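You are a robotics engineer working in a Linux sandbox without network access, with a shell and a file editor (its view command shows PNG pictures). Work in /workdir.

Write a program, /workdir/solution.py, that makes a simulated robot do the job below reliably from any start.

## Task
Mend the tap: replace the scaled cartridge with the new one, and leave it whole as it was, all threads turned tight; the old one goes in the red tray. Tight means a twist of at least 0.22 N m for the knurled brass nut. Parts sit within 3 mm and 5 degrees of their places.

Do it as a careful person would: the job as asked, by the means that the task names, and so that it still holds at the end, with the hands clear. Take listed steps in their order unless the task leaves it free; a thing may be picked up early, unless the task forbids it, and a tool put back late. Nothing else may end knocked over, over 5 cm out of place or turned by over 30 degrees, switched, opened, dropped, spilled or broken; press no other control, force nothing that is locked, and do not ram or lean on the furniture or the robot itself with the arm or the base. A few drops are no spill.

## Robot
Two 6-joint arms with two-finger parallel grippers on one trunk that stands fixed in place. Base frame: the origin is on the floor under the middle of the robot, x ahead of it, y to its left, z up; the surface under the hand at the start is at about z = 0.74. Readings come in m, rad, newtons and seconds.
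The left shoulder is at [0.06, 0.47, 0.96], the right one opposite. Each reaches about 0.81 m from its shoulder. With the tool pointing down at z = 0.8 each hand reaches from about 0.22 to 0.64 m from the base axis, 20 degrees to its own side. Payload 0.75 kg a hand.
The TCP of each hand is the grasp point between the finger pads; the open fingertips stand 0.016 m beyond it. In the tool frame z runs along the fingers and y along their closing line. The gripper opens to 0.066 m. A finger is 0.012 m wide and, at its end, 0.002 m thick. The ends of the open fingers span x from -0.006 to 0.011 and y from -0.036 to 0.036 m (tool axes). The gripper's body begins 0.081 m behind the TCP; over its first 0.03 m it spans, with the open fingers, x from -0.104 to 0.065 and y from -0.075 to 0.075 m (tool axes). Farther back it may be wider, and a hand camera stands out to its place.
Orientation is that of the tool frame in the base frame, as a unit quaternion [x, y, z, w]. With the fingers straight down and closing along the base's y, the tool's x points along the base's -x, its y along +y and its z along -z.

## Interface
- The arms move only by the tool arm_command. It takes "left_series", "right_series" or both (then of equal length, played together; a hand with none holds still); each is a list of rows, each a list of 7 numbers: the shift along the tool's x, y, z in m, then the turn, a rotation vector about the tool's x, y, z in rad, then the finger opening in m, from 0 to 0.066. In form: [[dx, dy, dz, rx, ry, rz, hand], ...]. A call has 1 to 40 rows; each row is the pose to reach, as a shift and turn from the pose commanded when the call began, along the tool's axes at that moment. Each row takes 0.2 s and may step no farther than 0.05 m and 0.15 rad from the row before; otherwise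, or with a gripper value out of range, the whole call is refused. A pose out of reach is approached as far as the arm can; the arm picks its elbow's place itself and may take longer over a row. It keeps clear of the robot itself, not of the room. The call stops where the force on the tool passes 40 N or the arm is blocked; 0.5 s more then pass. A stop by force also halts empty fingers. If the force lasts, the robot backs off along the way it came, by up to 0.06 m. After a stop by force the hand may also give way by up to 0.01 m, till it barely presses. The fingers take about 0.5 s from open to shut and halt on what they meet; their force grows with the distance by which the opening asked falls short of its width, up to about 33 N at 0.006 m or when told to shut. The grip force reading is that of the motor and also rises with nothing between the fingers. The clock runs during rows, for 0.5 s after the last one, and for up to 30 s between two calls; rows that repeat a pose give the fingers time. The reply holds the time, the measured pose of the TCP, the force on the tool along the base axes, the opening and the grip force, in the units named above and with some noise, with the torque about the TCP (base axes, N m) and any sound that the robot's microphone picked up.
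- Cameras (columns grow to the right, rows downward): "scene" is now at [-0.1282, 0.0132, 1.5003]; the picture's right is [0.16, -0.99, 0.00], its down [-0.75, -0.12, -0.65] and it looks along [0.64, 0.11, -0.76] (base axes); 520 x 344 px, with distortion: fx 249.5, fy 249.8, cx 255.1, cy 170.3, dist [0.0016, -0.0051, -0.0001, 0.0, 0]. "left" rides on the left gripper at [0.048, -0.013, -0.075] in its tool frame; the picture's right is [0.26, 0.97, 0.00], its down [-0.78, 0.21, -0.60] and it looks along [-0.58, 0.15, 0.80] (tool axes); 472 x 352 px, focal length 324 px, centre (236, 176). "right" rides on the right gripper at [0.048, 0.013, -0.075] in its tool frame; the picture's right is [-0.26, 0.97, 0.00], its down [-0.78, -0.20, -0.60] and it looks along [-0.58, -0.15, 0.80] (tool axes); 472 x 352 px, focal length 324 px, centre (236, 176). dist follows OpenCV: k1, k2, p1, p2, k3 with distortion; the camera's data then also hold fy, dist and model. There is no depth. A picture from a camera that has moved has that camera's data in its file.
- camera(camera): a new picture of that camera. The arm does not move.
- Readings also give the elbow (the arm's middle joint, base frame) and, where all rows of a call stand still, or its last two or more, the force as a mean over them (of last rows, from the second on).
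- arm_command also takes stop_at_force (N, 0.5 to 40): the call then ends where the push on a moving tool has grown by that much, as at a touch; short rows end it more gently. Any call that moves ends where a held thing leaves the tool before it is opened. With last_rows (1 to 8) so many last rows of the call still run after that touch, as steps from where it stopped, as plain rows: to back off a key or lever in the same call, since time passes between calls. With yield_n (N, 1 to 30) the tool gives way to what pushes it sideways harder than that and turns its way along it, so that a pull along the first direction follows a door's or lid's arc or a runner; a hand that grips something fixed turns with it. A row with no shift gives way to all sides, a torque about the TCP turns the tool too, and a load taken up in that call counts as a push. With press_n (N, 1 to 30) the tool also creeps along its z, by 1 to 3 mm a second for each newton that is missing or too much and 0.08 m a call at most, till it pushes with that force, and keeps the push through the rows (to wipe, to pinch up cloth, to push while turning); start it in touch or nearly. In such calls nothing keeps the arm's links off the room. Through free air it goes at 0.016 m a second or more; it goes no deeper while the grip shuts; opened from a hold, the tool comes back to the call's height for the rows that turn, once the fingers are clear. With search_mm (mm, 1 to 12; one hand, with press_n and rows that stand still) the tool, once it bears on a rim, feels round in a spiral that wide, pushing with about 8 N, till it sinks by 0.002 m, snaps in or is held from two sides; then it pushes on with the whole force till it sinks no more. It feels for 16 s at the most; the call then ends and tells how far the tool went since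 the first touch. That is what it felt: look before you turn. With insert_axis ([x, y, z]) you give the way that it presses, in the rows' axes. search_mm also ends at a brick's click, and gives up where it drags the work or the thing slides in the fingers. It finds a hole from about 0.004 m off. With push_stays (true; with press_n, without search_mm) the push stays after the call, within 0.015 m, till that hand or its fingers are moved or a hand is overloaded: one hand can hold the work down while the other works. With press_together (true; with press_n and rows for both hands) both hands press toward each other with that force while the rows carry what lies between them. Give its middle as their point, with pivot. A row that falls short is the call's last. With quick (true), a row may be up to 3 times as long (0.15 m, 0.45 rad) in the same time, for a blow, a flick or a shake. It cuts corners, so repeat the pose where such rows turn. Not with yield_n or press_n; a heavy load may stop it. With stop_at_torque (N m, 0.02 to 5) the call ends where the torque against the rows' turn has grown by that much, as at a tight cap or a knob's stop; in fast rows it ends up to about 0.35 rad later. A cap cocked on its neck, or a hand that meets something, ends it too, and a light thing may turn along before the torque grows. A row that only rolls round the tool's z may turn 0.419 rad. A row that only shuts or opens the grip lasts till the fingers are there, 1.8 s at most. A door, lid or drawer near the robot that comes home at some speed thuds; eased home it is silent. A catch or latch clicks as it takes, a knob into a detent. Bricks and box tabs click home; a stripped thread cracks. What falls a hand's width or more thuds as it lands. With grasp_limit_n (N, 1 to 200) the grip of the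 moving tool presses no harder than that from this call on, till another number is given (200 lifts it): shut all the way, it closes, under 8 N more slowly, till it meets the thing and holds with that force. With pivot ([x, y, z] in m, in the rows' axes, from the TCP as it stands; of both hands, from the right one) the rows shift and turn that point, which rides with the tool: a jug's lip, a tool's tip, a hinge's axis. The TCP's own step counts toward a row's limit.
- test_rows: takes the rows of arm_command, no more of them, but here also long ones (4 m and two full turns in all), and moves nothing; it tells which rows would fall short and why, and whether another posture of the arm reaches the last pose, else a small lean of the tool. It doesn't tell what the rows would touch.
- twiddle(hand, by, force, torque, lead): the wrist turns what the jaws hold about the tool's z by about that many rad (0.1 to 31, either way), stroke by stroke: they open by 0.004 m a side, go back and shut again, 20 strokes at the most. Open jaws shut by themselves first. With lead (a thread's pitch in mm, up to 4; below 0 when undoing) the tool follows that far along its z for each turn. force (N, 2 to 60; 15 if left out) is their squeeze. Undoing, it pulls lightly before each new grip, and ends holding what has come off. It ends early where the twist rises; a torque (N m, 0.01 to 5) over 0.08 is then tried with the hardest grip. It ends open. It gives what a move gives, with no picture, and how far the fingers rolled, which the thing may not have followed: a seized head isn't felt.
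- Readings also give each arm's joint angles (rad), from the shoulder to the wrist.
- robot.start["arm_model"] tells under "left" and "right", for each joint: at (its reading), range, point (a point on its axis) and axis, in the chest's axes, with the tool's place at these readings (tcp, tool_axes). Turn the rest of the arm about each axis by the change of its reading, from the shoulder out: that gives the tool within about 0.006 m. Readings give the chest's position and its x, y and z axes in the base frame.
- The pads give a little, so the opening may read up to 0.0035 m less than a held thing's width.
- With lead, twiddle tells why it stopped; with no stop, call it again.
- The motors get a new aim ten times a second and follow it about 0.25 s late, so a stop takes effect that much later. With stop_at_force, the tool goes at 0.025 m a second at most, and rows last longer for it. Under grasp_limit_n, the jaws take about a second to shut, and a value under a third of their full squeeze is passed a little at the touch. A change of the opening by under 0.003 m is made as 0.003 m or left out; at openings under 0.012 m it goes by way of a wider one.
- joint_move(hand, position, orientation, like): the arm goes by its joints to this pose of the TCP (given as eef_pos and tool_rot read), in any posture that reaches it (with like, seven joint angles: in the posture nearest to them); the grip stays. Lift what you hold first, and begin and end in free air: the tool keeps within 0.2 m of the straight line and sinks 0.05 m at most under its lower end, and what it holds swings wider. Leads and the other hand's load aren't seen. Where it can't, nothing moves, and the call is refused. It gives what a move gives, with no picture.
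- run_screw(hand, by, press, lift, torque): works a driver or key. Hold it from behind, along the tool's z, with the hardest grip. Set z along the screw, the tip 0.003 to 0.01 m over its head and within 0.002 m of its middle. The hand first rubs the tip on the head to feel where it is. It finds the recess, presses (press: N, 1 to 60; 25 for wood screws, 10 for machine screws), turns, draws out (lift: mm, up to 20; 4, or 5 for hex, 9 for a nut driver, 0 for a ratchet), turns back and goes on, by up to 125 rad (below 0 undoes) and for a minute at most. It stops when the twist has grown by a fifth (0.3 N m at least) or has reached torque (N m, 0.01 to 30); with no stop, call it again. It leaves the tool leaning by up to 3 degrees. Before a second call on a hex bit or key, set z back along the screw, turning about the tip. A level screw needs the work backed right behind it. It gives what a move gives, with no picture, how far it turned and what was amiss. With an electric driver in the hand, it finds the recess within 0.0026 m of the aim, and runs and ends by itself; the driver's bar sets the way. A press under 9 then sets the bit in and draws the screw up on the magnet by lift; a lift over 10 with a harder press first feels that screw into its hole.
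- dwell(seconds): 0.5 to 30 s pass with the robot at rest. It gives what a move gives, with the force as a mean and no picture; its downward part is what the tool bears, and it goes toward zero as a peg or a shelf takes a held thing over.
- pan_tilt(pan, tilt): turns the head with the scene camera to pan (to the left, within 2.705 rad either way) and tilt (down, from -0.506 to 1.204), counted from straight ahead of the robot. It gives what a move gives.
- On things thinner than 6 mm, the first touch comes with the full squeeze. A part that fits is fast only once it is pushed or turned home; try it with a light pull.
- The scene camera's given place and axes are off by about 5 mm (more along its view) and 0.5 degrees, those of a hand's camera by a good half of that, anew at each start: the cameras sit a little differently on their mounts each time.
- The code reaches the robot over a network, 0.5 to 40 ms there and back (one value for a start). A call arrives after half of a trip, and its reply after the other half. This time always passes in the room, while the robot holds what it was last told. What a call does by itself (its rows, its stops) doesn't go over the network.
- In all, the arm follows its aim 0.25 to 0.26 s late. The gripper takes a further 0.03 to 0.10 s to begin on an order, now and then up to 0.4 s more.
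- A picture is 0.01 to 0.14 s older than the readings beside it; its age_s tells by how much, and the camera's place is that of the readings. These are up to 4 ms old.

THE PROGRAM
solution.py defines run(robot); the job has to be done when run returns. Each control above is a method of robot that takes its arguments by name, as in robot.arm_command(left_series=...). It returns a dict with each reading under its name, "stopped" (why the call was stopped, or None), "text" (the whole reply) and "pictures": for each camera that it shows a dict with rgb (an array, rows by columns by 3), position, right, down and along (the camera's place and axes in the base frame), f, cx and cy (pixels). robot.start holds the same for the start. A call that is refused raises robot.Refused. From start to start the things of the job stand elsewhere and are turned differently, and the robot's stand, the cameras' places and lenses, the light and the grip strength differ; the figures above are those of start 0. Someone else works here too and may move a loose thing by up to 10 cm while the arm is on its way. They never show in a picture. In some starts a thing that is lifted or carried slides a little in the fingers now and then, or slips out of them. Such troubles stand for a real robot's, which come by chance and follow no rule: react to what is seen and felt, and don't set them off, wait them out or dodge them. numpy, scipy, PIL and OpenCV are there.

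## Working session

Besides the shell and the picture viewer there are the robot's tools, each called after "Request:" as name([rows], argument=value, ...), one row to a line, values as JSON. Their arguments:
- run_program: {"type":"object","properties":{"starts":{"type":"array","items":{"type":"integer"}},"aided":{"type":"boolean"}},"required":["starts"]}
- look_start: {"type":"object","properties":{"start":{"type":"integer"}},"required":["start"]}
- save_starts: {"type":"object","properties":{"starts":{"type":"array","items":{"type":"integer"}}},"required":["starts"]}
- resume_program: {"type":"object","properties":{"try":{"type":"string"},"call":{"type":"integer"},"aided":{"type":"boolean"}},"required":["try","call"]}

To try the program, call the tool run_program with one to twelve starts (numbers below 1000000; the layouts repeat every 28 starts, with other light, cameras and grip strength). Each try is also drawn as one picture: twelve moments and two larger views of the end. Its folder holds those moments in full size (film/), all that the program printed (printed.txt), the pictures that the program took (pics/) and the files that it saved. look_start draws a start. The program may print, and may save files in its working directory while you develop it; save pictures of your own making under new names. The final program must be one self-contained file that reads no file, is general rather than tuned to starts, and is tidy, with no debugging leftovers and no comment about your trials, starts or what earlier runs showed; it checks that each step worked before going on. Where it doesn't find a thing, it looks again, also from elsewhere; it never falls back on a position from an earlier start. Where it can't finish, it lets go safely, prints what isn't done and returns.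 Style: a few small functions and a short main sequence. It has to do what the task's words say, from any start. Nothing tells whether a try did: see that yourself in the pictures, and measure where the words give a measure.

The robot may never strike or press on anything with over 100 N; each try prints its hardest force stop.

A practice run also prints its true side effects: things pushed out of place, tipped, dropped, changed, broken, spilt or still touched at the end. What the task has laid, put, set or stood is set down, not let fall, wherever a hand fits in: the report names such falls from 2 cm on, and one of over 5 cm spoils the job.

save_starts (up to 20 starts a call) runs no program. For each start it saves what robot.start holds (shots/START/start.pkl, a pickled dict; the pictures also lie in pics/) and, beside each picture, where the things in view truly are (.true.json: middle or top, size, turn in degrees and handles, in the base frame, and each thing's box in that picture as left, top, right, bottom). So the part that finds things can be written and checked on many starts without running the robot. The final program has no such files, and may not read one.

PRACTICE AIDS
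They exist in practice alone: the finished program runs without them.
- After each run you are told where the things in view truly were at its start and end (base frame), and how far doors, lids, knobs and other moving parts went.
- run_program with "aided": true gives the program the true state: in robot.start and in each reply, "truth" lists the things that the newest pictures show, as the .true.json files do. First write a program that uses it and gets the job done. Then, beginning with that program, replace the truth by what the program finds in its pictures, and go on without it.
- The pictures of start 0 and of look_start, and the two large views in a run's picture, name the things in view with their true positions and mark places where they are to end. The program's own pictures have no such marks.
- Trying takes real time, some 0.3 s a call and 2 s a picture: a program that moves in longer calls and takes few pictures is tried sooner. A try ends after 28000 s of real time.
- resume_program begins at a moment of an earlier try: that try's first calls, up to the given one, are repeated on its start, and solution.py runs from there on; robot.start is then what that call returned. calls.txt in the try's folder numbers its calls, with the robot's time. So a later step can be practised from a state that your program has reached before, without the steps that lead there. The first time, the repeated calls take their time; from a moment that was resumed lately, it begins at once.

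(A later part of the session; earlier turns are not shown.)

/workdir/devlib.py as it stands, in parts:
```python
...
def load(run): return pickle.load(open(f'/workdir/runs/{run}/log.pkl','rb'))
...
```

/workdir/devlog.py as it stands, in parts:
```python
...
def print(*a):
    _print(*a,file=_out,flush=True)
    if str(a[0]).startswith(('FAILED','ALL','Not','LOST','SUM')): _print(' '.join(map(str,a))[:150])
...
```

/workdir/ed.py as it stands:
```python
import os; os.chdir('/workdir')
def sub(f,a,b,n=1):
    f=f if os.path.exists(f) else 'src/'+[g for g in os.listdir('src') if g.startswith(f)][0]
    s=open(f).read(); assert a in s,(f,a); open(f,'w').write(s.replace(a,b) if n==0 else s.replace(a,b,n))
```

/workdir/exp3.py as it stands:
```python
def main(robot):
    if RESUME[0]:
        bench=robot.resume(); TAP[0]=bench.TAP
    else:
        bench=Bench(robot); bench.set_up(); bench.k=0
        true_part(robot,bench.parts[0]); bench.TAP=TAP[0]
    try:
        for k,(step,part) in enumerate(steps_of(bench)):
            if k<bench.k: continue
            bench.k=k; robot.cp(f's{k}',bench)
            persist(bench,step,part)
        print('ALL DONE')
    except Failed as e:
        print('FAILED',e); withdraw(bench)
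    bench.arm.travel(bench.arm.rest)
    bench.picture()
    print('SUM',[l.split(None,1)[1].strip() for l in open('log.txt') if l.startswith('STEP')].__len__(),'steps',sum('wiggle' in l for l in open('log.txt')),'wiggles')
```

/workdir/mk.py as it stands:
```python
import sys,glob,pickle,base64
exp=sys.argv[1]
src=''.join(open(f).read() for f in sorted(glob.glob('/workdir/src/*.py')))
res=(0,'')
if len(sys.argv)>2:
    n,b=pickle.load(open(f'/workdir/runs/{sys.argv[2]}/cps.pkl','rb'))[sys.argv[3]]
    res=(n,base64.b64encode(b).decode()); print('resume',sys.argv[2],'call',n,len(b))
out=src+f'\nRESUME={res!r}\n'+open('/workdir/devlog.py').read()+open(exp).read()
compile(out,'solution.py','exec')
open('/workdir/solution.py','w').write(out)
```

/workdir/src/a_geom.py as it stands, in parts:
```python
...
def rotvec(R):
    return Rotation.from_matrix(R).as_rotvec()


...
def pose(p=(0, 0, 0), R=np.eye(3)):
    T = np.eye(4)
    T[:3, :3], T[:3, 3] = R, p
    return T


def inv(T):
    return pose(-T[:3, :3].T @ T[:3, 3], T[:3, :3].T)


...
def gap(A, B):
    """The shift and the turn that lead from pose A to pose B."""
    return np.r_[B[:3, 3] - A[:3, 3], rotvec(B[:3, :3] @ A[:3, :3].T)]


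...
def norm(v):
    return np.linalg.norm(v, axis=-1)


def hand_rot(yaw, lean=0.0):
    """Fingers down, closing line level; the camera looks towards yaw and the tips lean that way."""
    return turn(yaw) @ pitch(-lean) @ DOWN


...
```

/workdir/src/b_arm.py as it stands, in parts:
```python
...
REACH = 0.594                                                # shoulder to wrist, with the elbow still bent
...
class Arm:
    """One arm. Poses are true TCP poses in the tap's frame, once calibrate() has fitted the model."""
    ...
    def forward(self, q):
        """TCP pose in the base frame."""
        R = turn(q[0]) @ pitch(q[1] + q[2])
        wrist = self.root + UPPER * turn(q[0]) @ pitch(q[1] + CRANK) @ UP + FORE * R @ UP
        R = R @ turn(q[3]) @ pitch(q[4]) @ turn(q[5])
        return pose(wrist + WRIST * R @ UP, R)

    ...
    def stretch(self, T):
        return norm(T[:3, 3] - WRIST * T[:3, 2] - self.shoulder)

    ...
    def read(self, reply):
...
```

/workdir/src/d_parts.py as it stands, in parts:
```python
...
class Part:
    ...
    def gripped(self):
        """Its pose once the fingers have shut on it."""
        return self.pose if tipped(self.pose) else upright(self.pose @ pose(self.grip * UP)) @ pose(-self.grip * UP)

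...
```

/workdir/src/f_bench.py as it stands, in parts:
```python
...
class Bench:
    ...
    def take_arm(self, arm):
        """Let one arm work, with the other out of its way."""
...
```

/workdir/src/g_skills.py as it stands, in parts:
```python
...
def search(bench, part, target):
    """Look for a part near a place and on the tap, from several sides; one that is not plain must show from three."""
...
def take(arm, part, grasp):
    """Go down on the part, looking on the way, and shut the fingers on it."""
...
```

```bash
cd /workdir && cat devlog.py && grep -n "body" -r runs/*/calls.txt | head; grep -l "robot's body" runs/*/log.txt; ls runs | tail -5
```

```text
import pickle as _pk, base64 as _b64, io as _io
np.set_printoptions(precision=4,suppress=True,linewidth=220)
_out=open('log.txt','w'); _print=print
def print(*a):
    _print(*a,file=_out,flush=True)
    if str(a[0]).startswith(('FAILED','ALL','Not','LOST','SUM')): _print(' '.join(map(str,a))[:150])
class Logged:
    """dev only: records every call and reply"""
    def __init__(s, robot):
        s._r = robot; s.start = robot.start; s.Refused = robot.Refused
        s.log = [('start', {}, robot.start)]; s.cps = {}; s.n = RESUME[0]
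    def __getattr__(s, name):
        f = getattr(s._r, name)
        def call(**kw):
            r = f(**kw); s.log.append((name, kw, r)); s.n += 1; return r
        return call
    def note(s, *a): s.log.append(('note', {}, s.dumps(a)))
    def seen(s, tag, arm, part, view, guess, T, score):
        tru = true_part(s, part)
        v = copy.copy(view); v.rgb = v.rgb.astype(np.uint8)
        s.note('seen', tag, arm.side, part.name, v, arm.pose, arm.width, guess, T, score, tru)
        if T is None: print('   SEEN', tag, part.name, 'nothing', s.n); return
        o = f'   SEEN {tag} {part.name} {score:.2f} p{(T[:3,3]*1000).round(1)} yaw{np.degrees(bearing(T[:3,0])):.1f} tilt{np.degrees(T[:2,2]).round(1)} moved{((T-guess)[:3,3]*1000).round(1)}'
        if tru is not None: o += f' TRUTHERR{((T[:3,3]-tru[0][:3,3])*1000).round(1)} {np.degrees(wrap(bearing(T[:3,0])-bearing(tru[0][:3,0]))):.0f} truetilt {tru[1]}'
        print(o, 'call', s.n)
    def dumps(s, state):
        f = _io.BytesIO(); p = _pk.Pickler(f)
        def pid(o):
            if o is s: return 'robot'
            if isinstance(o, (type, type(st))) and o.__name__ in globals() and globals()[o.__name__] is o and o.__module__ == Logged.__module__: return o.__name__
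        p.persistent_id = pid; p.dump(state); return f.getvalue()
    def cp(s, name, state):
        s.cps[name] = (s.n, s.dumps(state)); print('CP', name, s.n)
    def resume(s):
        u = _pk.Unpickler(_io.BytesIO(_b64.b64decode(RESUME[1])))
        u.persistent_load = lambda k: s if k == 'robot' else globals()[k]
        return u.load()
    def save(s): _pk.dump(s.log, open('log.pkl', 'wb')); _pk.dump(s.cps, open('cps.pkl', 'wb'))
def st(a,tag='',goal=None):
    T=a.pose
    o=f"{tag} t{a.reply['t']} p{(T[:3,3]*1000).round(1)} tilt{np.degrees(T[:2,2]).round(1)} yaw{np.degrees(wrap(hand_yaw(T))):.1f} F{a.force.round(1)} M{a.torque.round(2)} w{a.width*1000:.1f} ff{a.reply[a.side+'_finger_force']}"
    if goal is not None: o+=f" err{((T[:3,3]-goal[:3,3])*1000).round(1)} {np.degrees(rotvec(T[:3,:3]@goal[:3,:3].T)).round(1)}"
    extra=[l for l in a.reply['text'].split('\n') if not l.startswith(('t:','left_','right_','chest','head pan','left joints','right joints','stops so far'))]
    print(o,*extra)
def run(robot):
    robot = Logged(robot)
    try: main(robot)
    finally: robot.save()
TAP=[None]
NAMES={'lever':('tap lever',(-0.034,0,0.0125)),'shroud':('chrome shroud',(0,0,0.0205)),'nut':('knurled brass nut',(0,0,0.0155)),'old cartridge':('scaled cartridge',(-0.0015,0,0.034)),'new cartridge':('new cartridge',(-0.0015,0,0.034))}
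def true_part(robot,part):
    th=[r['truth'] for n,kw,r in robot.log if n!='note' and 'truth' in r]
    if not th: return None
    if TAP[0] is None:
        for T in th:
            d={t['name']:t for t in T if 'centre' in t}
            if 'chrome shroud' in d and 'tap lever' in d:
                TAP[0]=pose([*d['chrome shroud']['centre'][:2],0.74],turn(np.radians(d['tap lever']['yaw']+90))); break
    name,off=NAMES[part.name]
    t=[t for t in th[-1] if t['name']==name and 'centre' in t]
    if not t or TAP[0] is None: return None
    return inv(TAP[0])@pose(t[0]['centre'],turn(np.radians(t[0]['yaw']+90)))@pose(-np.array(off)),t[0]['tilt']
runs/039_start2014/log.txt
runs/039_start2029/log.txt
038_start2029
039_start2002
039_start2005
039_start2014
039_start2029
```

```bash
cd /workdir && grep -n -m3 "robot's body" runs/039_start2014/log.txt runs/039_start2029/log.txt | cut -c1-420; cat > exp8.py <<'EOF'
def main(robot):
    arm=Arm(robot,'left')
    T0=arm.forward(arm.aim)
    for y in (0.35,0.25,0.15,0.05,-0.05,-0.12):
      for z in (0.77,0.82):
        for lean in (-0.65,0,0.45,0.9):
          for yaw in (0,-0.8,-1.57,1.57):
            if lean==0 and yaw in(-0.8,): continue
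            rows=[];xs=np.arange(0.40,0.1,-0.015)
            for x in xs:
                T=inv(T0)@pose([x,y,z],hand_rot(yaw,lean))
                rows.append([*T[:3,3].tolist(),*rotvec(T[:3,:3]).tolist(),0.066])
            try:
                r=robot.test_rows(left_series=rows); t=r['text']
            except robot.Refused as e: t='REF '+str(e)
            print('P',y,z,lean,yaw,repr(t))
EOF
python3 mk.py exp8.py
```

```text
runs/039_start2014/log.txt:27:LOST t186.4 p[-237.7 -186.3   91.2] tilt[ 42.9 -12.9] yaw-16.6 F[-0.7  1.4  4.9] M[0.19 0.07 0.18] w54.0 ff0.0 left hand out of reach, approached as far as the arm can: row 31 (row 31: the arm would meet the robot's body; short by 0.014 m and 0.0 rad)
runs/039_start2014/log.txt:40:LOST t275.9 p[-237.9 -187.8   91.5] tilt[ 43.  -12.6] yaw-16.0 F[ 0.2 -0.7  2.9] M[ 0.15 -0.06  0.2 ] w54.0 ff0.1 left hand out of reach, approached as far as the arm can: row 31 (row 31: the arm would meet the robot's body; short by 0.015 m and 0.0 rad)
runs/039_start2014/log.txt:53:LOST t363.8 p[-237.6 -186.1   90.9] tilt[ 42.9 -12.8] yaw-16.5 F[-1.1  3.8  4.2] M[0.17 0.02 0.2 ] w54.0 ff0.0 left hand out of reach, approached as far as the arm can: row 31 (row 31: the arm would meet the robot's body; short by 0.015 m and 0.0 rad)
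runs/039_start2029/log.txt:225:  slide -2 trim[ 0.1 -1. ] t769.2 p[-115.   110.1   31. ] tilt[43.9 -8.4] yaw-10.4 F[ -2.5 -17.8   6.1] M[-0.04 -0.07  0.02] w51.2 ff33.5 err[0.2 0.8 5.7] [ 0.   0.1 -0.2] right hand out of reach, approached as far as the arm can: row 1 (row 1: the arm would meet the robot's body; short by 0.006 m and 0.017 rad)
runs/039_start2029/log.txt:226:  slide -5 trim[-0.  -1.4] t769.9 p[-115.   110.1   31. ] tilt[43.9 -8.4] yaw-10.4 F[ -2.5 -18.3   5.9] M[-0.07 -0.09  0.01] w51.2 ff33.0 err[0.2 0.8 5.7] [ 0.   0.1 -0.2] right hand out of reach, approached as far as the arm can: row 1 (row 1: the arm would meet the robot's body; short by 0.007 m and 0.017 rad)
runs/039_start2029/log.txt:227:  slide -8 trim[-0.1 -1.8] t770.7 p[-115.   110.1   31. ] tilt[43.9 -8.4] yaw-10.4 F[ -3.9 -17.9   5.9] M[-0.06 -0.09  0.03] w51.2 ff33.1 err[0.2 0.8 5.7] [ 0.   0.1 -0.2] right hand out of reach, approached as far as the arm can: row 1 (row 1: the arm would meet the robot's body; short by 0.01 m and 0.017 rad)
```

Request:
run_program(starts=[2014], aided=true)

```text
start 2014: the program ran to its end; ended at 2 s after 180 calls; force stops 0; side effects: none; picture: runs/040_start2014/film.png
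truly, at the start (base frame, m): new cartridge middle [0.319, -0.028, 0.774], turned -144.0 degrees; chrome shroud middle [0.462, 0.08, 0.831], turned -90.0 degrees; tap lever middle [0.428, 0.08, 0.866], turned -90.0 degrees; red tray top [0.409, 0.279, 0.744], turned -62.0 degrees; leaflet middle [0.688, 0.037, 0.873], turned -83.0 degrees; red tray middle [0.409, 0.279, 0.752], turned -62.0 degrees
truly, at the end (base frame, m): new cartridge middle [0.319, -0.028, 0.774], turned -144.0 degrees; chrome shroud middle [0.462, 0.08, 0.831], turned -90.0 degrees; tap lever middle [0.428, 0.08, 0.866], turned -90.0 degrees; red tray top [0.409, 0.279, 0.744], turned -62.0 degrees; leaflet middle [0.688, 0.037, 0.873], turned -83.0 degrees; red tray middle [0.409, 0.279, 0.752], turned -62.0 degrees
```

```bash
cd /workdir && head -5 runs/040_start2014/log.txt | cut -c1-900; python3 - <<'EOF'
import re
for l in open('/workdir/runs/040_start2014/log.txt'):
    p=l.split(None,5)
    rows=re.findall(r"[Rr]ows? (\d+)[^;]*?body",p[5])
    if 'body' in p[5]: print(p[1:5],p[5][:230].strip())
EOF
```

```text
P 0.35 0.77 -0.65 0 "left hand would fall short: row 16, 17, 18, 19, 20, 21 (row 16: the arm would meet the robot's body; short by 0.013 m and 0.0 rad; no clear posture reaches the last pose from here)"
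P 0.35 0.77 -0.65 -0.8 "left hand would fall short: row 14, 15, 16, 17, 18, 19, 20, 21 (row 14: the arm would meet the robot's body; short by 0.008 m and 0.0 rad; no clear posture reaches the last pose from here)"
P 0.35 0.77 -0.65 -1.57 "left hand would fall short: row 12, 13, 14, 15, 16, 17, 18, 19, 20, 21 (row 12: the arm would meet the robot's body; short by 0.016 m and 0.0 rad; no clear posture reaches the last pose from here)"
P 0.35 0.77 -0.65 1.57 "left hand would fall short: row 12, 13, 14, 15, 16, 17, 18, 19, 20, 21 (row 12: the arm would meet the robot's body; short by 0.016 m and 0.0 rad; no clear posture reaches the last pose from here)"
P 0.35 0.77 0 0 "left hand would fall short: row 15, 16, 17, 18, 19, 20, 21 (row 15: the arm would meet the robot's body; short by 0.013 m and 0.0 rad; no clear posture reaches the last pose from here)"
['0.35', '0.77', '-0.65', '0'] "left hand would fall short: row 16, 17, 18, 19, 20, 21 (row 16: the arm would meet the robot's body; short by 0.013 m and 0.0 rad; no clear posture reaches the last pose from here)"
['0.35', '0.77', '-0.65', '-0.8'] "left hand would fall short: row 14, 15, 16, 17, 18, 19, 20, 21 (row 14: the arm would meet the robot's body; short by 0.008 m and 0.0 rad; no clear posture reaches the last pose from here)"
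['0.35', '0.77', '-0.65', '-1.57'] "left hand would fall short: row 12, 13, 14, 15, 16, 17, 18, 19, 20, 21 (row 12: the arm would meet the robot's body; short by 0.016 m and 0.0 rad; no clear posture reaches the last pose from here)"
['0.35', '0.77', '-0.65', '1.57'] "left hand would fall short: row 12, 13, 14, 15, 16, 17, 18, 19, 20, 21 (row 12: the arm would meet the robot's body; short by 0.016 m and 0.0 rad; no clear posture reaches the last pose from here)"
['0.35', '0.77', '0', '0'] "left hand would fall short: row 15, 16, 17, 18, 19, 20, 21 (row 15: the arm would meet the robot's body; short by 0.013 m and 0.0 rad; no clear posture reaches the last pose from here)"
['0.35', '0.77', '0', '-1.57'] "left hand would fall short: row 13, 14, 15, 16, 17, 18, 19, 20, 21 (row 13: the arm would meet the robot's body; short by 0.016 m and 0.0 rad; no clear posture reaches the last pose from here)"
['0.35', '0.77', '0', '1.57'] "left hand would fall short: row 13, 14, 15, 16, 17, 18, 19, 20, 21 (row 13: the arm would meet the robot's body; short by 0.016 m and 0.0 rad; no clear posture reaches the last pose from here)"
['0.35', '0.77', '0.45', '0'] "left hand would fall short: row 10, 11, 12, 13, 14, 15, 16, 17, 18, 19, 20, 21 (row 10: the arm would meet the robot's body; short by 0.005 m and 0.0 rad; no clear posture reaches the last pose from here)"
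['0.35', '0.77', '0.45', '-0.8'] "left hand would fall short: row 11, 12, 13, 14, 15, 16, 17, 18, 19, 20, 21 (row 11: the arm would meet the robot's body; short by 0.011 m and 0.0 rad; no clear posture reaches the last pose from here)"
['0.35', '0.77', '0.45', '-1.57'] "left hand would fall short: row 12, 13, 14, 15, 16, 17, 18, 19, 20, 21 (row 12: the arm would meet the robot's body; short by 0.015 m and 0.0 rad; no clear posture reaches the last pose from here)"
['0.35', '0.77', '0.45', '1.57'] "left hand would fall short: row 12, 13, 14, 15, 16, 17, 18, 19, 20, 21 (row 12: the arm would meet the robot's body; short by 0.016 m and 0.0 rad; no clear posture reaches the last pose from here)"
['0.35', '0.77', '0.9', '1.57'] "left hand would fall short: row 12, 13, 14, 15, 16, 17, 18, 19, 20, 21 (row 12: the arm would meet the robot's body; short by 0.016 m and 0.0 rad; no clear posture reaches the last pose from here)"
['0.35', '0.82', '-0.65', '0'] "left hand would fall short: row 16, 17, 18, 19, 20, 21 (row 16: the arm would meet the robot's body; short by 0.017 m and 0.0 rad; no clear posture reaches the last pose from here)"
['0.35', '0.82', '-0.65', '-0.8'] "left hand would fall short: row 14, 15, 16, 17, 18, 19, 20, 21 (row 14: the arm would meet the robot's body; short by 0.009 m and 0.0 rad; no clear posture reaches the last pose from here)"
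['0.35', '0.82', '-0.65', '-1.57'] "left hand would fall short: row 13, 14, 15, 16, 17, 18, 19, 20, 21 (row 13: the arm would meet the robot's body; short by 0.009 m and 0.0 rad; no clear posture reaches the last pose from here)"
['0.35', '0.82', '-0.65', '1.57'] "left hand would fall short: row 13, 14, 15, 16, 17, 18, 19, 20, 21 (row 13: the arm would meet the robot's body; short by 0.013 m and 0.0 rad; no clear posture reaches the last pose from here)"
['0.35', '0.82', '0', '0'] "left hand would fall short: row 16, 17, 18, 19, 20, 21 (row 16: the arm would meet the robot's body; short by 0.015 m and 0.0 rad; no clear posture reaches the last pose from here)"
['0.35', '0.82', '0', '-1.57'] "left hand would fall short: row 14, 15, 16, 17, 18, 19, 20, 21 (row 14: the arm would meet the robot's body; short by 0.018 m and 0.0 rad; no clear posture reaches the last pose from here)"
['0.35', '0.82', '0', '1.57'] "left hand would fall short: row 14, 15, 16, 17, 18, 19, 20, 21 (row 14: the arm would meet the robot's body; short by 0.017 m and 0.0 rad; no clear posture reaches the last pose from here)"
['0.35', '0.82', '0.45', '0'] "left hand would fall short: row 15, 16, 17, 18, 19, 20, 21 (row 15: the arm would meet the robot's body; short by 0.017 m and 0.0 rad; no clear posture reaches the last pose from here)"
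['0.35', '0.82', '0.45', '-0.8'] "left hand would fall short: row 13, 14, 15, 16, 17, 18, 19, 20, 21 (row 13: the arm would meet the robot's body; short by 0.011 m and 0.0 rad; no clear posture reaches the last pose from here)"
['0.35', '0.82', '0.45', '-1.57'] "left hand would fall short: row 13, 14, 15, 16, 17, 18, 19, 20, 21 (row 13: the arm would meet the robot's body; short by 0.006 m and 0.0 rad; no clear posture reaches the last pose from here)"
['0.35', '0.82', '0.45', '1.57'] "left hand would fall short: row 13, 14, 15, 16, 17, 18, 19, 20, 21 (row 13: the arm would meet the robot's body; short by 0.006 m and 0.0 rad; no clear posture reaches the last pose from here)"
['0.35', '0.82', '0.9', '0'] "left hand would fall short: row 10, 11, 12, 13, 14, 15, 16, 17, 18, 19, 20, 21 (row 10: the arm would meet the robot's body; short by 0.016 m and 0.0 rad; no clear posture reaches the last pose from here)"
['0.35', '0.82', '0.9', '-1.57'] "left hand would fall short: row 12, 13, 14, 15, 16, 17, 18, 19, 20, 21 (row 12: the arm would meet the robot's body; short by 0.006 m and 0.0 rad; no clear posture reaches the last pose from here)"
['0.35', '0.82', '0.9', '1.57'] "left hand would fall short: row 13, 14, 15, 16, 17, 18, 19, 20, 21 (row 13: the arm would meet the robot's body; short by 0.014 m and 0.0 rad; no clear posture reaches the last pose from here)"
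['0.25', '0.77', '-0.65', '0'] "left hand would fall short: row 16, 17, 18, 19, 20, 21 (row 16: the arm would meet the robot's body; short by 0.014 m and 0.0 rad; no clear posture reaches the last pose from here)"
['0.25', '0.77', '-0.65', '-0.8'] "left hand would fall short: row 14, 15, 16, 17, 18, 19, 20, 21 (row 14: the arm would meet the robot's body; short by 0.009 m and 0.0 rad; no clear posture reaches the last pose from here)"
['0.25', '0.77', '-0.65', '-1.57'] "left hand would fall short: row 12, 13, 14, 15, 16, 17, 18, 19, 20, 21 (row 12: the arm would meet the robot's body; short by 0.016 m and 0.0 rad; no clear posture reaches the last pose from here)"
['0.25', '0.77', '-0.65', '1.57'] "left hand would fall short: row 12, 13, 14, 15, 16, 17, 18, 19, 20, 21 (row 12: the arm would meet the robot's body; short by 0.016 m and 0.0 rad; no clear posture reaches the last pose from here)"
['0.25', '0.77', '0', '0'] "left hand would fall short: row 15, 16, 17, 18, 19, 20, 21 (row 15: the arm would meet the robot's body; short by 0.013 m and 0.0 rad; no clear posture reaches the last pose from here)"
['0.25', '0.77', '0', '-1.57'] "left hand would fall short: row 13, 14, 15, 16, 17, 18, 19, 20, 21 (row 13: the arm would meet the robot's body; short by 0.016 m and 0.0 rad; no clear posture reaches the last pose from here)"
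['0.25', '0.77', '0', '1.57'] "left hand would fall short: row 13, 14, 15, 16, 17, 18, 19, 20, 21 (row 13: the arm would meet the robot's body; short by 0.016 m and 0.0 rad; no clear posture reaches the last pose from here)"
['0.25', '0.77', '0.45', '0'] "left hand would fall short: row 10, 11, 12, 13, 14, 15, 16, 17, 18, 19, 20, 21 (row 10: the arm would meet the robot's body; short by 0.004 m and 0.0 rad; no clear posture reaches the last pose from here)"
['0.25', '0.77', '0.45', '-1.57'] "left hand would fall short: row 12, 13, 14, 15, 16, 17, 18, 19, 20, 21 (row 12: the arm would meet the robot's body; short by 0.015 m and 0.0 rad; no clear posture reaches the last pose from here)"
['0.25', '0.77', '0.45', '1.57'] "left hand would fall short: row 12, 13, 14, 15, 16, 17, 18, 19, 20, 21 (row 12: the arm would meet the robot's body; short by 0.015 m and 0.0 rad; no clear posture reaches the last pose from here)"
['0.25', '0.77', '0.9', '0'] "left hand would fall short: row 8, 9, 10, 11, 12, 13, 14, 15, 16, 17, 18, 19, 20, 21 (row 8: the arm would meet the robot's body; short by 0.016 m and 0.0 rad; no clear posture reaches the last pose from here)"
['0.25', '0.77', '0.9', '1.57'] "left hand would fall short: row 12, 13, 14, 15, 16, 17, 18, 19, 20, 21 (row 12: the arm would meet the robot's body; short by 0.016 m and 0.0 rad; no clear posture reaches the last pose from here)"
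['0.25', '0.82', '-0.65', '0'] "left hand would fall short: row 16, 17, 18, 19, 20, 21 (row 16: the arm would meet the robot's body; short by 0.018 m and 0.0 rad; no clear posture reaches the last pose from here)"
['0.25', '0.82', '-0.65', '-0.8'] "left hand would fall short: row 14, 15, 16, 17, 18, 19, 20, 21 (row 14: the arm would meet the robot's body; short by 0.008 m and 0.0 rad; no clear posture reaches the last pose from here)"
['0.25', '0.82', '-0.65', '-1.57'] "left hand would fall short: row 13, 14, 15, 16, 17, 18, 19, 20, 21 (row 13: the arm would meet the robot's body; short by 0.008 m and 0.0 rad; no clear posture reaches the last pose from here)"
['0.25', '0.82', '-0.65', '1.57'] "left hand would fall short: row 13, 14, 15, 16, 17, 18, 19, 20, 21 (row 13: the arm would meet the robot's body; short by 0.009 m and 0.0 rad; no clear posture reaches the last pose from here)"
['0.25', '0.82', '0', '0'] "left hand would fall short: row 16, 17, 18, 19, 20, 21 (row 16: the arm would meet the robot's body; short by 0.015 m and 0.0 rad; no clear posture reaches the last pose from here)"
['0.25', '0.82', '0', '-1.57'] "left hand would fall short: row 14, 15, 16, 17, 18, 19, 20, 21 (row 14: the arm would meet the robot's body; short by 0.017 m and 0.0 rad; no clear posture reaches the last pose from here)"
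['0.25', '0.82', '0', '1.57'] "left hand would fall short: row 14, 15, 16, 17, 18, 19, 20, 21 (row 14: the arm would meet the robot's body; short by 0.017 m and 0.0 rad; no clear posture reaches the last pose from here)"
['0.25', '0.82', '0.45', '0'] "left hand would fall short: row 15, 16, 17, 18, 19, 20, 21 (row 15: the arm would meet the robot's body; short by 0.009 m and 0.0 rad; no clear posture reaches the last pose from here)"
['0.25', '0.82', '0.45', '-0.8'] "left hand would fall short: row 13, 14, 15, 16, 17, 18, 19, 20, 21 (row 13: the arm would meet the robot's body; short by 0.007 m and 0.0 rad; no clear posture reaches the last pose from here)"
['0.25', '0.82', '0.45', '-1.57'] "left hand would fall short: row 13, 14, 15, 16, 17, 18, 19, 20, 21 (row 13: the arm would meet the robot's body; short by 0.006 m and 0.0 rad; no clear posture reaches the last pose from here)"
['0.25', '0.82', '0.45', '1.57'] "left hand would fall short: row 13, 14, 15, 16, 17, 18, 19, 20, 21 (row 13: the arm would meet the robot's body; short by 0.005 m and 0.0 rad; no clear posture reaches the last pose from here)"
['0.25', '0.82', '0.9', '0'] "left hand would fall short: row 10, 11, 12, 13, 14, 15, 16, 17, 18, 19, 20, 21 (row 10: the arm would meet the robot's body; short by 0.016 m and 0.0 rad; no clear posture reaches the last pose from here)"
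['0.25', '0.82', '0.9', '-1.57'] "left hand would fall short: row 13, 14, 15, 16, 17, 18, 19, 20, 21 (row 13: the arm would meet the robot's body; short by 0.015 m and 0.0 rad; no clear posture reaches the last pose from here)"
['0.25', '0.82', '0.9', '1.57'] "left hand would fall short: row 13, 14, 15, 16, 17, 18, 19, 20, 21 (row 13: the arm would meet the robot's body; short by 0.014 m and 0.0 rad; no clear posture reaches the last pose from here)"
['0.15', '0.77', '-0.65', '0'] "left hand would fall short: row 16, 17, 18, 19, 20, 21 (row 16: the arm would meet the robot's body; short by 0.015 m and 0.0 rad; no clear posture reaches the last pose from here)"
['0.15', '0.77', '-0.65', '-0.8'] "left hand would fall short: row 14, 15, 16, 17, 18, 19, 20, 21 (row 14: the arm would meet the robot's body; short by 0.009 m and 0.0 rad; no clear posture reaches the last pose from here)"
['0.15', '0.77', '-0.65', '-1.57'] "left hand would fall short: row 12, 13, 14, 15, 16, 17, 18, 19, 20, 21 (row 12: the arm would meet the robot's body; short by 0.016 m and 0.0 rad; no clear posture reaches the last pose from here)"
['0.15', '0.77', '-0.65', '1.57'] "left hand would fall short: row 12, 13, 14, 15, 16, 17, 18, 19, 20, 21 (row 12: the arm would meet the robot's body; short by 0.016 m and 0.0 rad; no clear posture reaches the last pose from here)"
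['0.15', '0.77', '0', '0'] "left hand would fall short: row 15, 16, 17, 18, 19, 20, 21 (row 15: the arm would meet the robot's body; short by 0.013 m and 0.0 rad; no clear posture reaches the last pose from here)"
['0.15', '0.77', '0', '-1.57'] "left hand would fall short: row 13, 14, 15, 16, 17, 18, 19, 20, 21 (row 13: the arm would meet the robot's body; short by 0.016 m and 0.0 rad; no clear posture reaches the last pose from here)"
['0.15', '0.77', '0', '1.57'] "left hand would fall short: row 13, 14, 15, 16, 17, 18, 19, 20, 21 (row 13: the arm would meet the robot's body; short by 0.016 m and 0.0 rad; no clear posture reaches the last pose from here)"
['0.15', '0.77', '0.45', '0'] "left hand would fall short: row 10, 11, 12, 13, 14, 15, 16, 17, 18, 19, 20, 21 (row 10: the arm would meet the robot's body; short by 0.004 m and 0.0 rad; no clear posture reaches the last pose from here)"
['0.15', '0.77', '0.45', '-0.8'] "left hand would fall short: row 11, 12, 13, 14, 15, 16, 17, 18, 19, 20, 21 (row 11: the arm would meet the robot's body; short by 0.01 m and 0.0 rad; no clear posture reaches the last pose from here)"
['0.15', '0.77', '0.45', '-1.57'] "left hand would fall short: row 12, 13, 14, 15, 16, 17, 18, 19, 20, 21 (row 12: the arm would meet the robot's body; short by 0.014 m and 0.0 rad; no clear posture reaches the last pose from here)"
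['0.15', '0.77', '0.45', '1.57'] "left hand would fall short: row 12, 13, 14, 15, 16, 17, 18, 19, 20, 21 (row 12: the arm would meet the robot's body; short by 0.014 m and 0.0 rad; no clear posture reaches the last pose from here)"
['0.15', '0.77', '0.9', '0'] "left hand would fall short: row 7, 8, 9, 10, 11, 12, 13, 14, 15, 16, 17, 18, 19, 20, 21 (row 7: the arm would meet the robot's body; short by 0.005 m and 0.0 rad; no clear posture reaches the last pose from here)"
['0.15', '0.77', '0.9', '-1.57'] "left hand would fall short: row 12, 13, 14, 15, 16, 17, 18, 19, 20, 21 (row 12: the arm would meet the robot's body; short by 0.016 m and 0.0 rad; no clear posture reaches the last pose from here)"
['0.15', '0.82', '-0.65', '0'] "left hand would fall short: row 16, 17, 18, 19, 20, 21 (row 16: the arm would meet the robot's body; short by 0.018 m and 0.0 rad; no clear posture reaches the last pose from here)"
['0.15', '0.82', '-0.65', '-0.8'] "left hand would fall short: row 14, 15, 16, 17, 18, 19, 20, 21 (row 14: the arm would meet the robot's body; short by 0.008 m and 0.0 rad; no clear posture reaches the last pose from here)"
['0.15', '0.82', '-0.65', '-1.57'] "left hand would fall short: row 13, 14, 15, 16, 17, 18, 19, 20, 21 (row 13: the arm would meet the robot's body; short by 0.008 m and 0.0 rad; no clear posture reaches the last pose from here)"
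['0.15', '0.82', '-0.65', '1.57'] "left hand would fall short: row 13, 14, 15, 16, 17, 18, 19, 20, 21 (row 13: the arm would meet the robot's body; short by 0.008 m and 0.0 rad; no clear posture reaches the last pose from here)"
['0.15', '0.82', '0', '0'] "left hand would fall short: row 16, 17, 18, 19, 20, 21 (row 16: the arm would meet the robot's body; short by 0.014 m and 0.0 rad; no clear posture reaches the last pose from here)"
['0.15', '0.82', '0', '-1.57'] "left hand would fall short: row 14, 15, 16, 17, 18, 19, 20, 21 (row 14: the arm would meet the robot's body; short by 0.016 m and 0.0 rad; no clear posture reaches the last pose from here)"
['0.15', '0.82', '0', '1.57'] "left hand would fall short: row 14, 15, 16, 17, 18, 19, 20, 21 (row 14: the arm would meet the robot's body; short by 0.016 m and 0.0 rad; no clear posture reaches the last pose from here)"
['0.15', '0.82', '0.45', '0'] "left hand would fall short: row 15, 16, 17, 18, 19, 20, 21 (row 15: the arm would meet the robot's body; short by 0.008 m and 0.0 rad; no clear posture reaches the last pose from here)"
['0.15', '0.82', '0.45', '-0.8'] "left hand would fall short: row 13, 14, 15, 16, 17, 18, 19, 20, 21 (row 13: the arm would meet the robot's body; short by 0.005 m and 0.0 rad; no clear posture reaches the last pose from here)"
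['0.15', '0.82', '0.45', '-1.57'] "left hand would fall short: row 13, 14, 15, 16, 17, 18, 19, 20, 21 (row 13: the arm would meet the robot's body; short by 0.005 m and 0.0 rad; no clear posture reaches the last pose from here)"
['0.15', '0.82', '0.45', '1.57'] "left hand would fall short: row 13, 14, 15, 16, 17, 18, 19, 20, 21 (row 13: the arm would meet the robot's body; short by 0.005 m and 0.0 rad; no clear posture reaches the last pose from here)"
['0.15', '0.82', '0.9', '0'] "left hand would fall short: row 10, 11, 12, 13, 14, 15, 16, 17, 18, 19, 20, 21 (row 10: the arm would meet the robot's body; short by 0.016 m and 0.0 rad; no clear posture reaches the last pose from here)"
['0.15', '0.82', '0.9', '-1.57'] "left hand would fall short: row 13, 14, 15, 16, 17, 18, 19, 20, 21 (row 13: the arm would meet the robot's body; short by 0.015 m and 0.0 rad; no clear posture reaches the last pose from here)"
['0.15', '0.82', '0.9', '1.57'] "left hand would fall short: row 13, 14, 15, 16, 17, 18, 19, 20, 21 (row 13: the arm would meet the robot's body; short by 0.014 m and 0.0 rad; no clear posture reaches the last pose from here)"
['0.05', '0.77', '-0.65', '1.57'] "left hand would fall short: row 12, 13, 14, 15, 16, 17, 18, 19, 20, 21 (row 12: the arm would meet the robot's body; short by 0.016 m and 0.0 rad; no clear posture reaches the last pose from here)"
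['0.05', '0.77', '0', '0'] "left hand would fall short: row 15, 16, 17, 18, 19, 20, 21 (row 15: the arm would meet the robot's body; short by 0.013 m and 0.0 rad; no clear posture reaches the last pose from here)"
['0.05', '0.77', '0', '-1.57'] "left hand would fall short: row 13, 14, 15, 16, 17, 18, 19, 20, 21 (row 13: the arm would meet the robot's body; short by 0.016 m and 0.0 rad; no clear posture reaches the last pose from here)"
['0.05', '0.77', '0', '1.57'] "left hand would fall short: row 13, 14, 15, 16, 17, 18, 19, 20, 21 (row 13: the arm would meet the robot's body; short by 0.015 m and 0.0 rad; no clear posture reaches the last pose from here)"
['0.05', '0.77', '0.45', '0'] "left hand would fall short: row 10, 11, 12, 13, 14, 15, 16, 17, 18, 19, 20, 21 (row 10: the arm would meet the robot's body; short by 0.004 m and 0.0 rad; no clear posture reaches the last pose from here)"
['0.05', '0.77', '0.45', '-0.8'] "left hand would fall short: row 11, 12, 13, 14, 15, 16, 17, 18, 19, 20, 21 (row 11: the arm would meet the robot's body; short by 0.008 m and 0.0 rad; no clear posture reaches the last pose from here)"
['0.05', '0.77', '0.45', '-1.57'] "left hand would fall short: row 12, 13, 14, 15, 16, 17, 18, 19, 20, 21 (row 12: the arm would meet the robot's body; short by 0.013 m and 0.0 rad; no clear posture reaches the last pose from here)"
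['0.05', '0.77', '0.9', '0'] "left hand would fall short: row 7, 8, 9, 10, 11, 12, 13, 14, 15, 16, 17, 18, 19, 20, 21 (row 7: the arm would meet the robot's body; short by 0.004 m and 0.0 rad; no clear posture reaches the last pose from here)"
['0.05', '0.77', '0.9', '-0.8'] "left hand would fall short: row 9, 10, 11, 12, 13, 14, 15, 16, 17, 18, 19, 20, 21 (row 9: the arm would meet the robot's body; short by 0.008 m and 0.0 rad; no clear posture reaches the last pose from here)"
['0.05', '0.77', '0.9', '-1.57'] "left hand would fall short: row 12, 13, 14, 15, 16, 17, 18, 19, 20, 21 (row 12: the arm would meet the robot's body; short by 0.016 m and 0.0 rad; no clear posture reaches the last pose from here)"
['0.05', '0.82', '-0.65', '1.57'] "left hand would fall short: row 13, 14, 15, 16, 17, 18, 19, 20, 21 (row 13: the arm would meet the robot's body; short by 0.007 m and 0.0 rad; no clear posture reaches the last pose from here)"
['0.05', '0.82', '0', '0'] "left hand would fall short: row 16, 17, 18, 19, 20, 21 (row 16: the arm would meet the robot's body; short by 0.014 m and 0.0 rad; no clear posture reaches the last pose from here)"
['0.05', '0.82', '0', '-1.57'] "left hand would fall short: row 14, 15, 16, 17, 18, 19, 20, 21 (row 14: the arm would meet the robot's body; short by 0.015 m and 0.0 rad; no clear posture reaches the last pose from here)"
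['0.05', '0.82', '0', '1.57'] "left hand would fall short: row 14, 15, 16, 17, 18, 19, 20, 21 (row 14: the arm would meet the robot's body; short by 0.015 m and 0.0 rad; no clear posture reaches the last pose from here)"
['0.05', '0.82', '0.45', '0'] "left hand would fall short: row 15, 16, 17, 18, 19, 20, 21 (row 15: the arm would meet the robot's body; short by 0.006 m and 0.0 rad; no clear posture reaches the last pose from here)"
['0.05', '0.82', '0.45', '-0.8'] "left hand would fall short: row 13, 14, 15, 16, 17, 18, 19, 20, 21 (row 13: the arm would meet the robot's body; short by 0.004 m and 0.0 rad; no clear posture reaches the last pose from here)"
['0.05', '0.82', '0.45', '-1.57'] "left hand would fall short: row 13, 14, 15, 16, 17, 18, 19, 20, 21 (row 13: the arm would meet the robot's body; short by 0.004 m and 0.0 rad; no clear posture reaches the last pose from here)"
['0.05', '0.82', '0.9', '0'] "left hand would fall short: row 10, 11, 12, 13, 14, 15, 16, 17, 18, 19, 20, 21 (row 10: the arm would meet the robot's body; short by 0.015 m and 0.0 rad; no clear posture reaches the last pose from here)"
['0.05', '0.82', '0.9', '-0.8'] "left hand would fall short: row 11, 12, 13, 14, 15, 16, 17, 18, 19, 20, 21 (row 11: the arm would meet the robot's body; short by 0.014 m and 0.0 rad; no clear posture reaches the last pose from here)"
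['0.05', '0.82', '0.9', '-1.57'] "left hand would fall short: row 13, 14, 15, 16, 17, 18, 19, 20, 21 (row 13: the arm would meet the robot's body; short by 0.014 m and 0.0 rad; no clear posture reaches the last pose from here)"
['-0.05', '0.77', '-0.65', '1.57'] "left hand would fall short: row 12, 13, 14, 15, 16, 17, 18, 19, 20, 21 (row 12: the arm would meet the robot's body; short by 0.016 m and 0.0 rad; no clear posture reaches the last pose from here)"
['-0.05', '0.77', '0.45', '0'] "left hand would fall short: row 10, 11, 12, 13, 14, 15, 16, 17, 18, 19, 20, 21 (row 10: the arm would meet the robot's body; short by 0.004 m and 0.0 rad; no clear posture reaches the last pose from here)"
['-0.05', '0.77', '0.45', '-0.8'] "left hand would fall short: row 11, 12, 13, 14, 15, 16, 17, 18, 19, 20, 21 (row 11: the arm would meet the robot's body; short by 0.005 m and 0.0 rad; no clear posture reaches the last pose from here)"
['-0.05', '0.77', '0.45', '-1.57'] "left hand would fall short: row 12, 13, 14, 15, 16, 17, 18, 19, 20, 21 (row 12: the arm would meet the robot's body; short by 0.007 m and 0.0 rad; no clear posture reaches the last pose from here)"
['-0.05', '0.77', '0.9', '0'] "left hand would fall short: row 9, 10, 11, 12, 13, 14, 15, 16, 17, 18, 19, 20, 21 (row 9: the arm would meet the robot's body; short by 0.011 m and 0.0 rad; no clear posture reaches the last pose from here)"
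['-0.05', '0.77', '0.9', '-0.8'] "left hand would fall short: row 9, 10, 11, 12, 13, 14, 15, 16, 17, 18, 19, 20, 21 (row 9: the arm would meet the robot's body; short by 0.008 m and 0.0 rad; no clear posture reaches the last pose from here)"
['-0.05', '0.77', '0.9', '-1.57'] "left hand would fall short: row 12, 13, 14, 15, 16, 17, 18, 19, 20, 21 (row 12: the arm would meet the robot's body; short by 0.016 m and 0.0 rad; no clear posture reaches the last pose from here)"
['-0.05', '0.82', '-0.65', '1.57'] "left hand would fall short: row 13, 14, 15, 16, 17, 18, 19, 20, 21 (row 13: the arm would meet the robot's body; short by 0.006 m and 0.0 rad; no clear posture reaches the last pose from here)"
['-0.05', '0.82', '0.45', '-0.8'] "left hand would fall short: row 14, 15, 16, 17, 18, 19, 20, 21 (row 14: the arm would meet the robot's body; short by 0.018 m and 0.0 rad; no clear posture reaches the last pose from here)"
['-0.05', '0.82', '0.45', '-1.57'] "left hand would fall short: row 14, 15, 16, 17, 18, 19, 20, 21 (row 14: the arm would meet the robot's body; short by 0.018 m and 0.0 rad; no clear posture reaches the last pose from here)"
['-0.05', '0.82', '0.9', '0'] "left hand would fall short: row 10, 11, 12, 13, 14, 15, 16, 17, 18, 19, 20, 21 (row 10: the arm would meet the robot's body; short by 0.015 m and 0.0 rad; no clear posture reaches the last pose from here)"
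['-0.05', '0.82', '0.9', '-0.8'] "left hand would fall short: row 11, 12, 13, 14, 15, 16, 17, 18, 19, 20, 21 (row 11: the arm would meet the robot's body; short by 0.014 m and 0.0 rad; no clear posture reaches the last pose from here)"
['-0.05', '0.82', '0.9', '-1.57'] "left hand would fall short: row 13, 14, 15, 16, 17, 18, 19, 20, 21 (row 13: the arm would meet the robot's body; short by 0.014 m and 0.0 rad; no clear posture reaches the last pose from here)"
['-0.12', '0.77', '-0.65', '1.57'] "left hand would fall short: row 12, 13, 14, 15, 16, 17, 18, 19, 20, 21 (row 12: the arm would meet the robot's body; short by 0.016 m and 0.0 rad; no clear posture reaches the last pose from here)"
['-0.12', '0.77', '0.9', '-0.8'] "left hand would fall short: row 9, 10, 11, 12, 13, 14, 15, 16, 17, 18, 19, 20, 21 (row 9: the arm would meet the robot's body; short by 0.009 m and 0.0 rad; no clear posture reaches the last pose from here)"
['-0.12', '0.77', '0.9', '-1.57'] "left hand would fall short: row 12, 13, 14, 15, 16, 17, 18, 19, 20, 21 (row 12: the arm would meet the robot's body; short by 0.016 m and 0.0 rad; no clear posture reaches the last pose from here)"
['-0.12', '0.82', '-0.65', '1.57'] "left hand would fall short: row 13, 14, 15, 16, 17, 18, 19, 20, 21 (row 13: the arm would meet the robot's body; short by 0.005 m and 0.0 rad; no clear posture reaches the last pose from here)"
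['-0.12', '0.82', '0.9', '-0.8'] "left hand would fall short: row 11, 12, 13, 14, 15, 16, 17, 18, 19, 20, 21 (row 11: the arm would meet the robot's body; short by 0.013 m and 0.0 rad; no clear posture reaches the last pose from here)"
['-0.12', '0.82', '0.9', '-1.57'] "left hand would fall short: row 13, 14, 15, 16, 17, 18, 19, 20, 21 (row 13: the arm would meet the robot's body; short by 0.013 m and 0.0 rad; no clear posture reaches the last pose from here)"
```

```bash
cd /workdir && cat > t50.py <<'EOF'
import re,numpy as np,itertools
exec(open('src/a_geom.py').read())
D=[]
for l in open('runs/040_start2014/log.txt'):
    p=l.split(None,5)
    m=re.search(r"row (\d+): the arm would meet the robot's body; short by ([\d.]+)",p[5])
    if m:
        y,z,lean,yaw=map(float,p[1:5]); x=0.4-0.015*(int(m[1])-1)+min(0.015,float(m[2]))
        D.append((x,z,lean,yaw))
D=np.array(sorted(set(D)))
best=[]
xs=np.arange(0.45,0.1,-0.002)
for X,Z,s,r in itertools.product(np.arange(0.0,0.2,0.02),np.arange(0.76,1.0,0.02),(0.1,0.12,0.14,0.16,0.18,0.2),np.arange(0.04,0.24,0.02)):
    e=[]
    for x,z,lean,yaw in D[::3]:
        R=hand_rot(yaw,lean) if 0 else None
    break
AX=np.array([hand_rot(yaw,lean)[:,2] for x,z,lean,yaw in D])
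for X,Z,s,r in itertools.product(np.arange(0.0,0.2,0.01),np.arange(0.76,1.0,0.01),(0.08,0.1,0.12,0.14,0.16,0.18,0.2),np.arange(0.04,0.26,0.01)):
    dz=np.maximum(0,D[:,1]-s*AX[:,2]-Z); lim=np.where(dz<r,X+np.sqrt(np.maximum(0,r*r-dz*dz))+s*AX[:,0],0)
    e=lim-D[:,0]
    if e.min()>-0.003: best.append((e.mean(),e.max(),X,Z,s,r))
for b in sorted(best)[:5]: print(np.round(b,3))
# plane
best=[]
for s,k in itertools.product(np.arange(0.06,0.22,0.01),np.arange(0,1.5,0.05)):
    v=D[:,0]-s*AX[:,0]+k*(D[:,1]-s*AX[:,2]); c=v.max(); best.append(((c-v).mean(),(c-v).max(),s,k,c))
for b in sorted(best)[:4]: print(np.round(b,3))
EOF
python3 t50.py; python3 - <<'EOF'
import json,glob,numpy as np
X=[]
for f in glob.glob('/workdir/shots/*/pics/*scene.true.json')+glob.glob('/workdir/shots/*/*scene.true.json'):
    d=json.load(open(f)); d=d if isinstance(d,list) else d.get('things',d)
    X+=[(t['name'],*t['centre'][:2]) for t in d if 'centre' in t]
for n in set(x[0] for x in X):
    a=np.array([x[1:] for x in X if x[0]==n]); print(n,len(a),a.min(0),a.max(0))
EOF
```

```text
[0.019 0.08  0.19  0.86  0.08  0.06 ]
[0.019 0.081 0.13  0.85  0.08  0.12 ]
[0.019 0.082 0.06  0.84  0.08  0.19 ]
[0.019 0.081 0.18  0.86  0.08  0.07 ]
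[0.019 0.082 0.05  0.84  0.08  0.2  ]
[0.02  0.066 0.06  0.5   0.673]
[0.021 0.068 0.06  0.45  0.631]
[0.021 0.066 0.06  0.55  0.717]
[0.021 0.076 0.07  0.3   0.506]
valve head 166 [0.287 0.179] [0.698 0.65 ]
tap lever 94 [ 0.328 -0.22 ] [0.478 0.13 ]
red tray 94 [ 0.321 -0.022] [0.491 0.324]
new cartridge 94 [ 0.277 -0.301] [0.534 0.091]
thermometer 51 [0.457 0.23 ] [0.607 0.58 ]
chrome shroud 94 [ 0.362 -0.22 ] [0.512 0.13 ]
air vent 14 [0.457 0.3  ] [0.607 0.65 ]
leaflet 83 [ 0.533 -0.314] [0.729 0.215]
drilled block 19 [0.457 0.265] [0.607 0.615]
```

```bash
cd /workdir && cat >> t50.py <<'EOF'
print('box')
RS=np.array([hand_rot(yaw,lean) for x,z,lean,yaw in D])
def pts(a,b,c,back):
    return np.array([(x,y,z) for x in (-a,b) for y in (-c,c) for z in back])
best=[]
for a,b,c,back in itertools.product((0.02,0.04,0.06,0.08,0.1),(0.02,0.04,0.065),(0.04,0.06,0.075),[(-0.03,-0.08,-0.12,-0.16),(-0.04,-0.11),(0,-0.06,-0.12),(0,-0.08),(0,-0.05,-0.1,-0.15,-0.2)]):
  P=np.einsum('nij,kj->nki',RS,pts(a,b,c,back))
  for Z in np.arange(0.8,0.96,0.01):
    low=P[...,2]+D[:,1:2]<Z
    m=np.where(low,P[...,0],9).min(1)+D[:,0]
    if m.max()<1:
        X=m.max(); best.append(((X-m).mean().round(3),(X-m).max().round(3),a,b,c,back,Z.round(3),X.round(3)))
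for b in sorted(best)[:8]: print(b)
EOF
python3 t50.py | sed -n '/box/,$p'
```

```text
box
(np.float64(0.023), np.float64(0.057), 0.02, 0.02, 0.04, (-0.03, -0.08, -0.12, -0.16), np.float64(0.87), np.float64(0.21))
(np.float64(0.023), np.float64(0.057), 0.04, 0.02, 0.04, (-0.03, -0.08, -0.12, -0.16), np.float64(0.87), np.float64(0.21))
(np.float64(0.023), np.float64(0.057), 0.06, 0.02, 0.04, (-0.03, -0.08, -0.12, -0.16), np.float64(0.87), np.float64(0.21))
(np.float64(0.023), np.float64(0.057), 0.08, 0.02, 0.04, (-0.03, -0.08, -0.12, -0.16), np.float64(0.87), np.float64(0.21))
(np.float64(0.023), np.float64(0.057), 0.1, 0.02, 0.04, (-0.03, -0.08, -0.12, -0.16), np.float64(0.87), np.float64(0.21))
(np.float64(0.024), np.float64(0.057), 0.02, 0.02, 0.04, (-0.03, -0.08, -0.12, -0.16), np.float64(0.88), np.float64(0.21))
(np.float64(0.024), np.float64(0.057), 0.04, 0.02, 0.04, (-0.03, -0.08, -0.12, -0.16), np.float64(0.88), np.float64(0.21))
(np.float64(0.024), np.float64(0.057), 0.06, 0.02, 0.04, (-0.03, -0.08, -0.12, -0.16), np.float64(0.88), np.float64(0.21))
```

```bash
cd /workdir && cat > p12.py <<'EOF'
from ed import sub
sub('b_','''    def reaches(self, T):
        """Whether the arm can take the pose with its joints well within their ranges and its wrist bent."""
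        if not 0.2 < self.stretch(T) < REACH:
            return False
''','''    def meets_trunk(self, T):
        """Whether the hand is too near the robot's own front; it needs more room when turned, leant back or low."""
        (across, _, forward, x), _, (_, _, _, z), _ = inv(self.base) @ T
        return x < 0.26 + 0.05 * min(0, across) + 0.13 * max(0, forward) - 0.3 * (z - 0.77)

    def reaches(self, T):
        """Whether the arm can take the pose with its joints well within their ranges and its wrist bent."""
        if not 0.2 < self.stretch(T) < REACH or self.meets_trunk(T):
            return False
''')
sub('f_','''        self.frame, self.gain = np.eye(4), np.ones(3)
''','''        self.frame, self.gain = np.eye(4), np.ones(3)
        self.misses = []
''')
sub('f_','''            cost += 1.1 * (arm is bench.helper)
''','''            cost += 1.1 * (arm is bench.helper) + sum(alike(start @ grasp, miss) for miss in bench.misses)
''')
sub('a_','''def moved(T, step):''','''def alike(A, B):
    return norm(A[:3, 3] - B[:3, 3]) < 0.02 and norm(gap(A, B)[3:]) < 0.3


def moved(T, step):''')
sub('g_','''    take(bench.take_arm(arm), part, grasp)
''','''    bench.misses.append(part.gripped() @ grasp)
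    take(bench.take_arm(arm), part, grasp)
    bench.misses.pop()
''')
EOF
python3 p12.py && cat >> t50.py <<'EOF'
print('rule')
e=np.array([0.26+0.05*min(0,R[0,0])+0.13*max(0,R[0,2])-0.3*(z-0.77)-x for (x,z,l,y),R in zip(D,RS)]); print(e.min(),e.mean(),e.max())
EOF
python3 t50.py | tail -1; python3 mk.py exp3.py
```

```text
0.0015231643168260867 0.019576633460082878 0.06052316431682611
```

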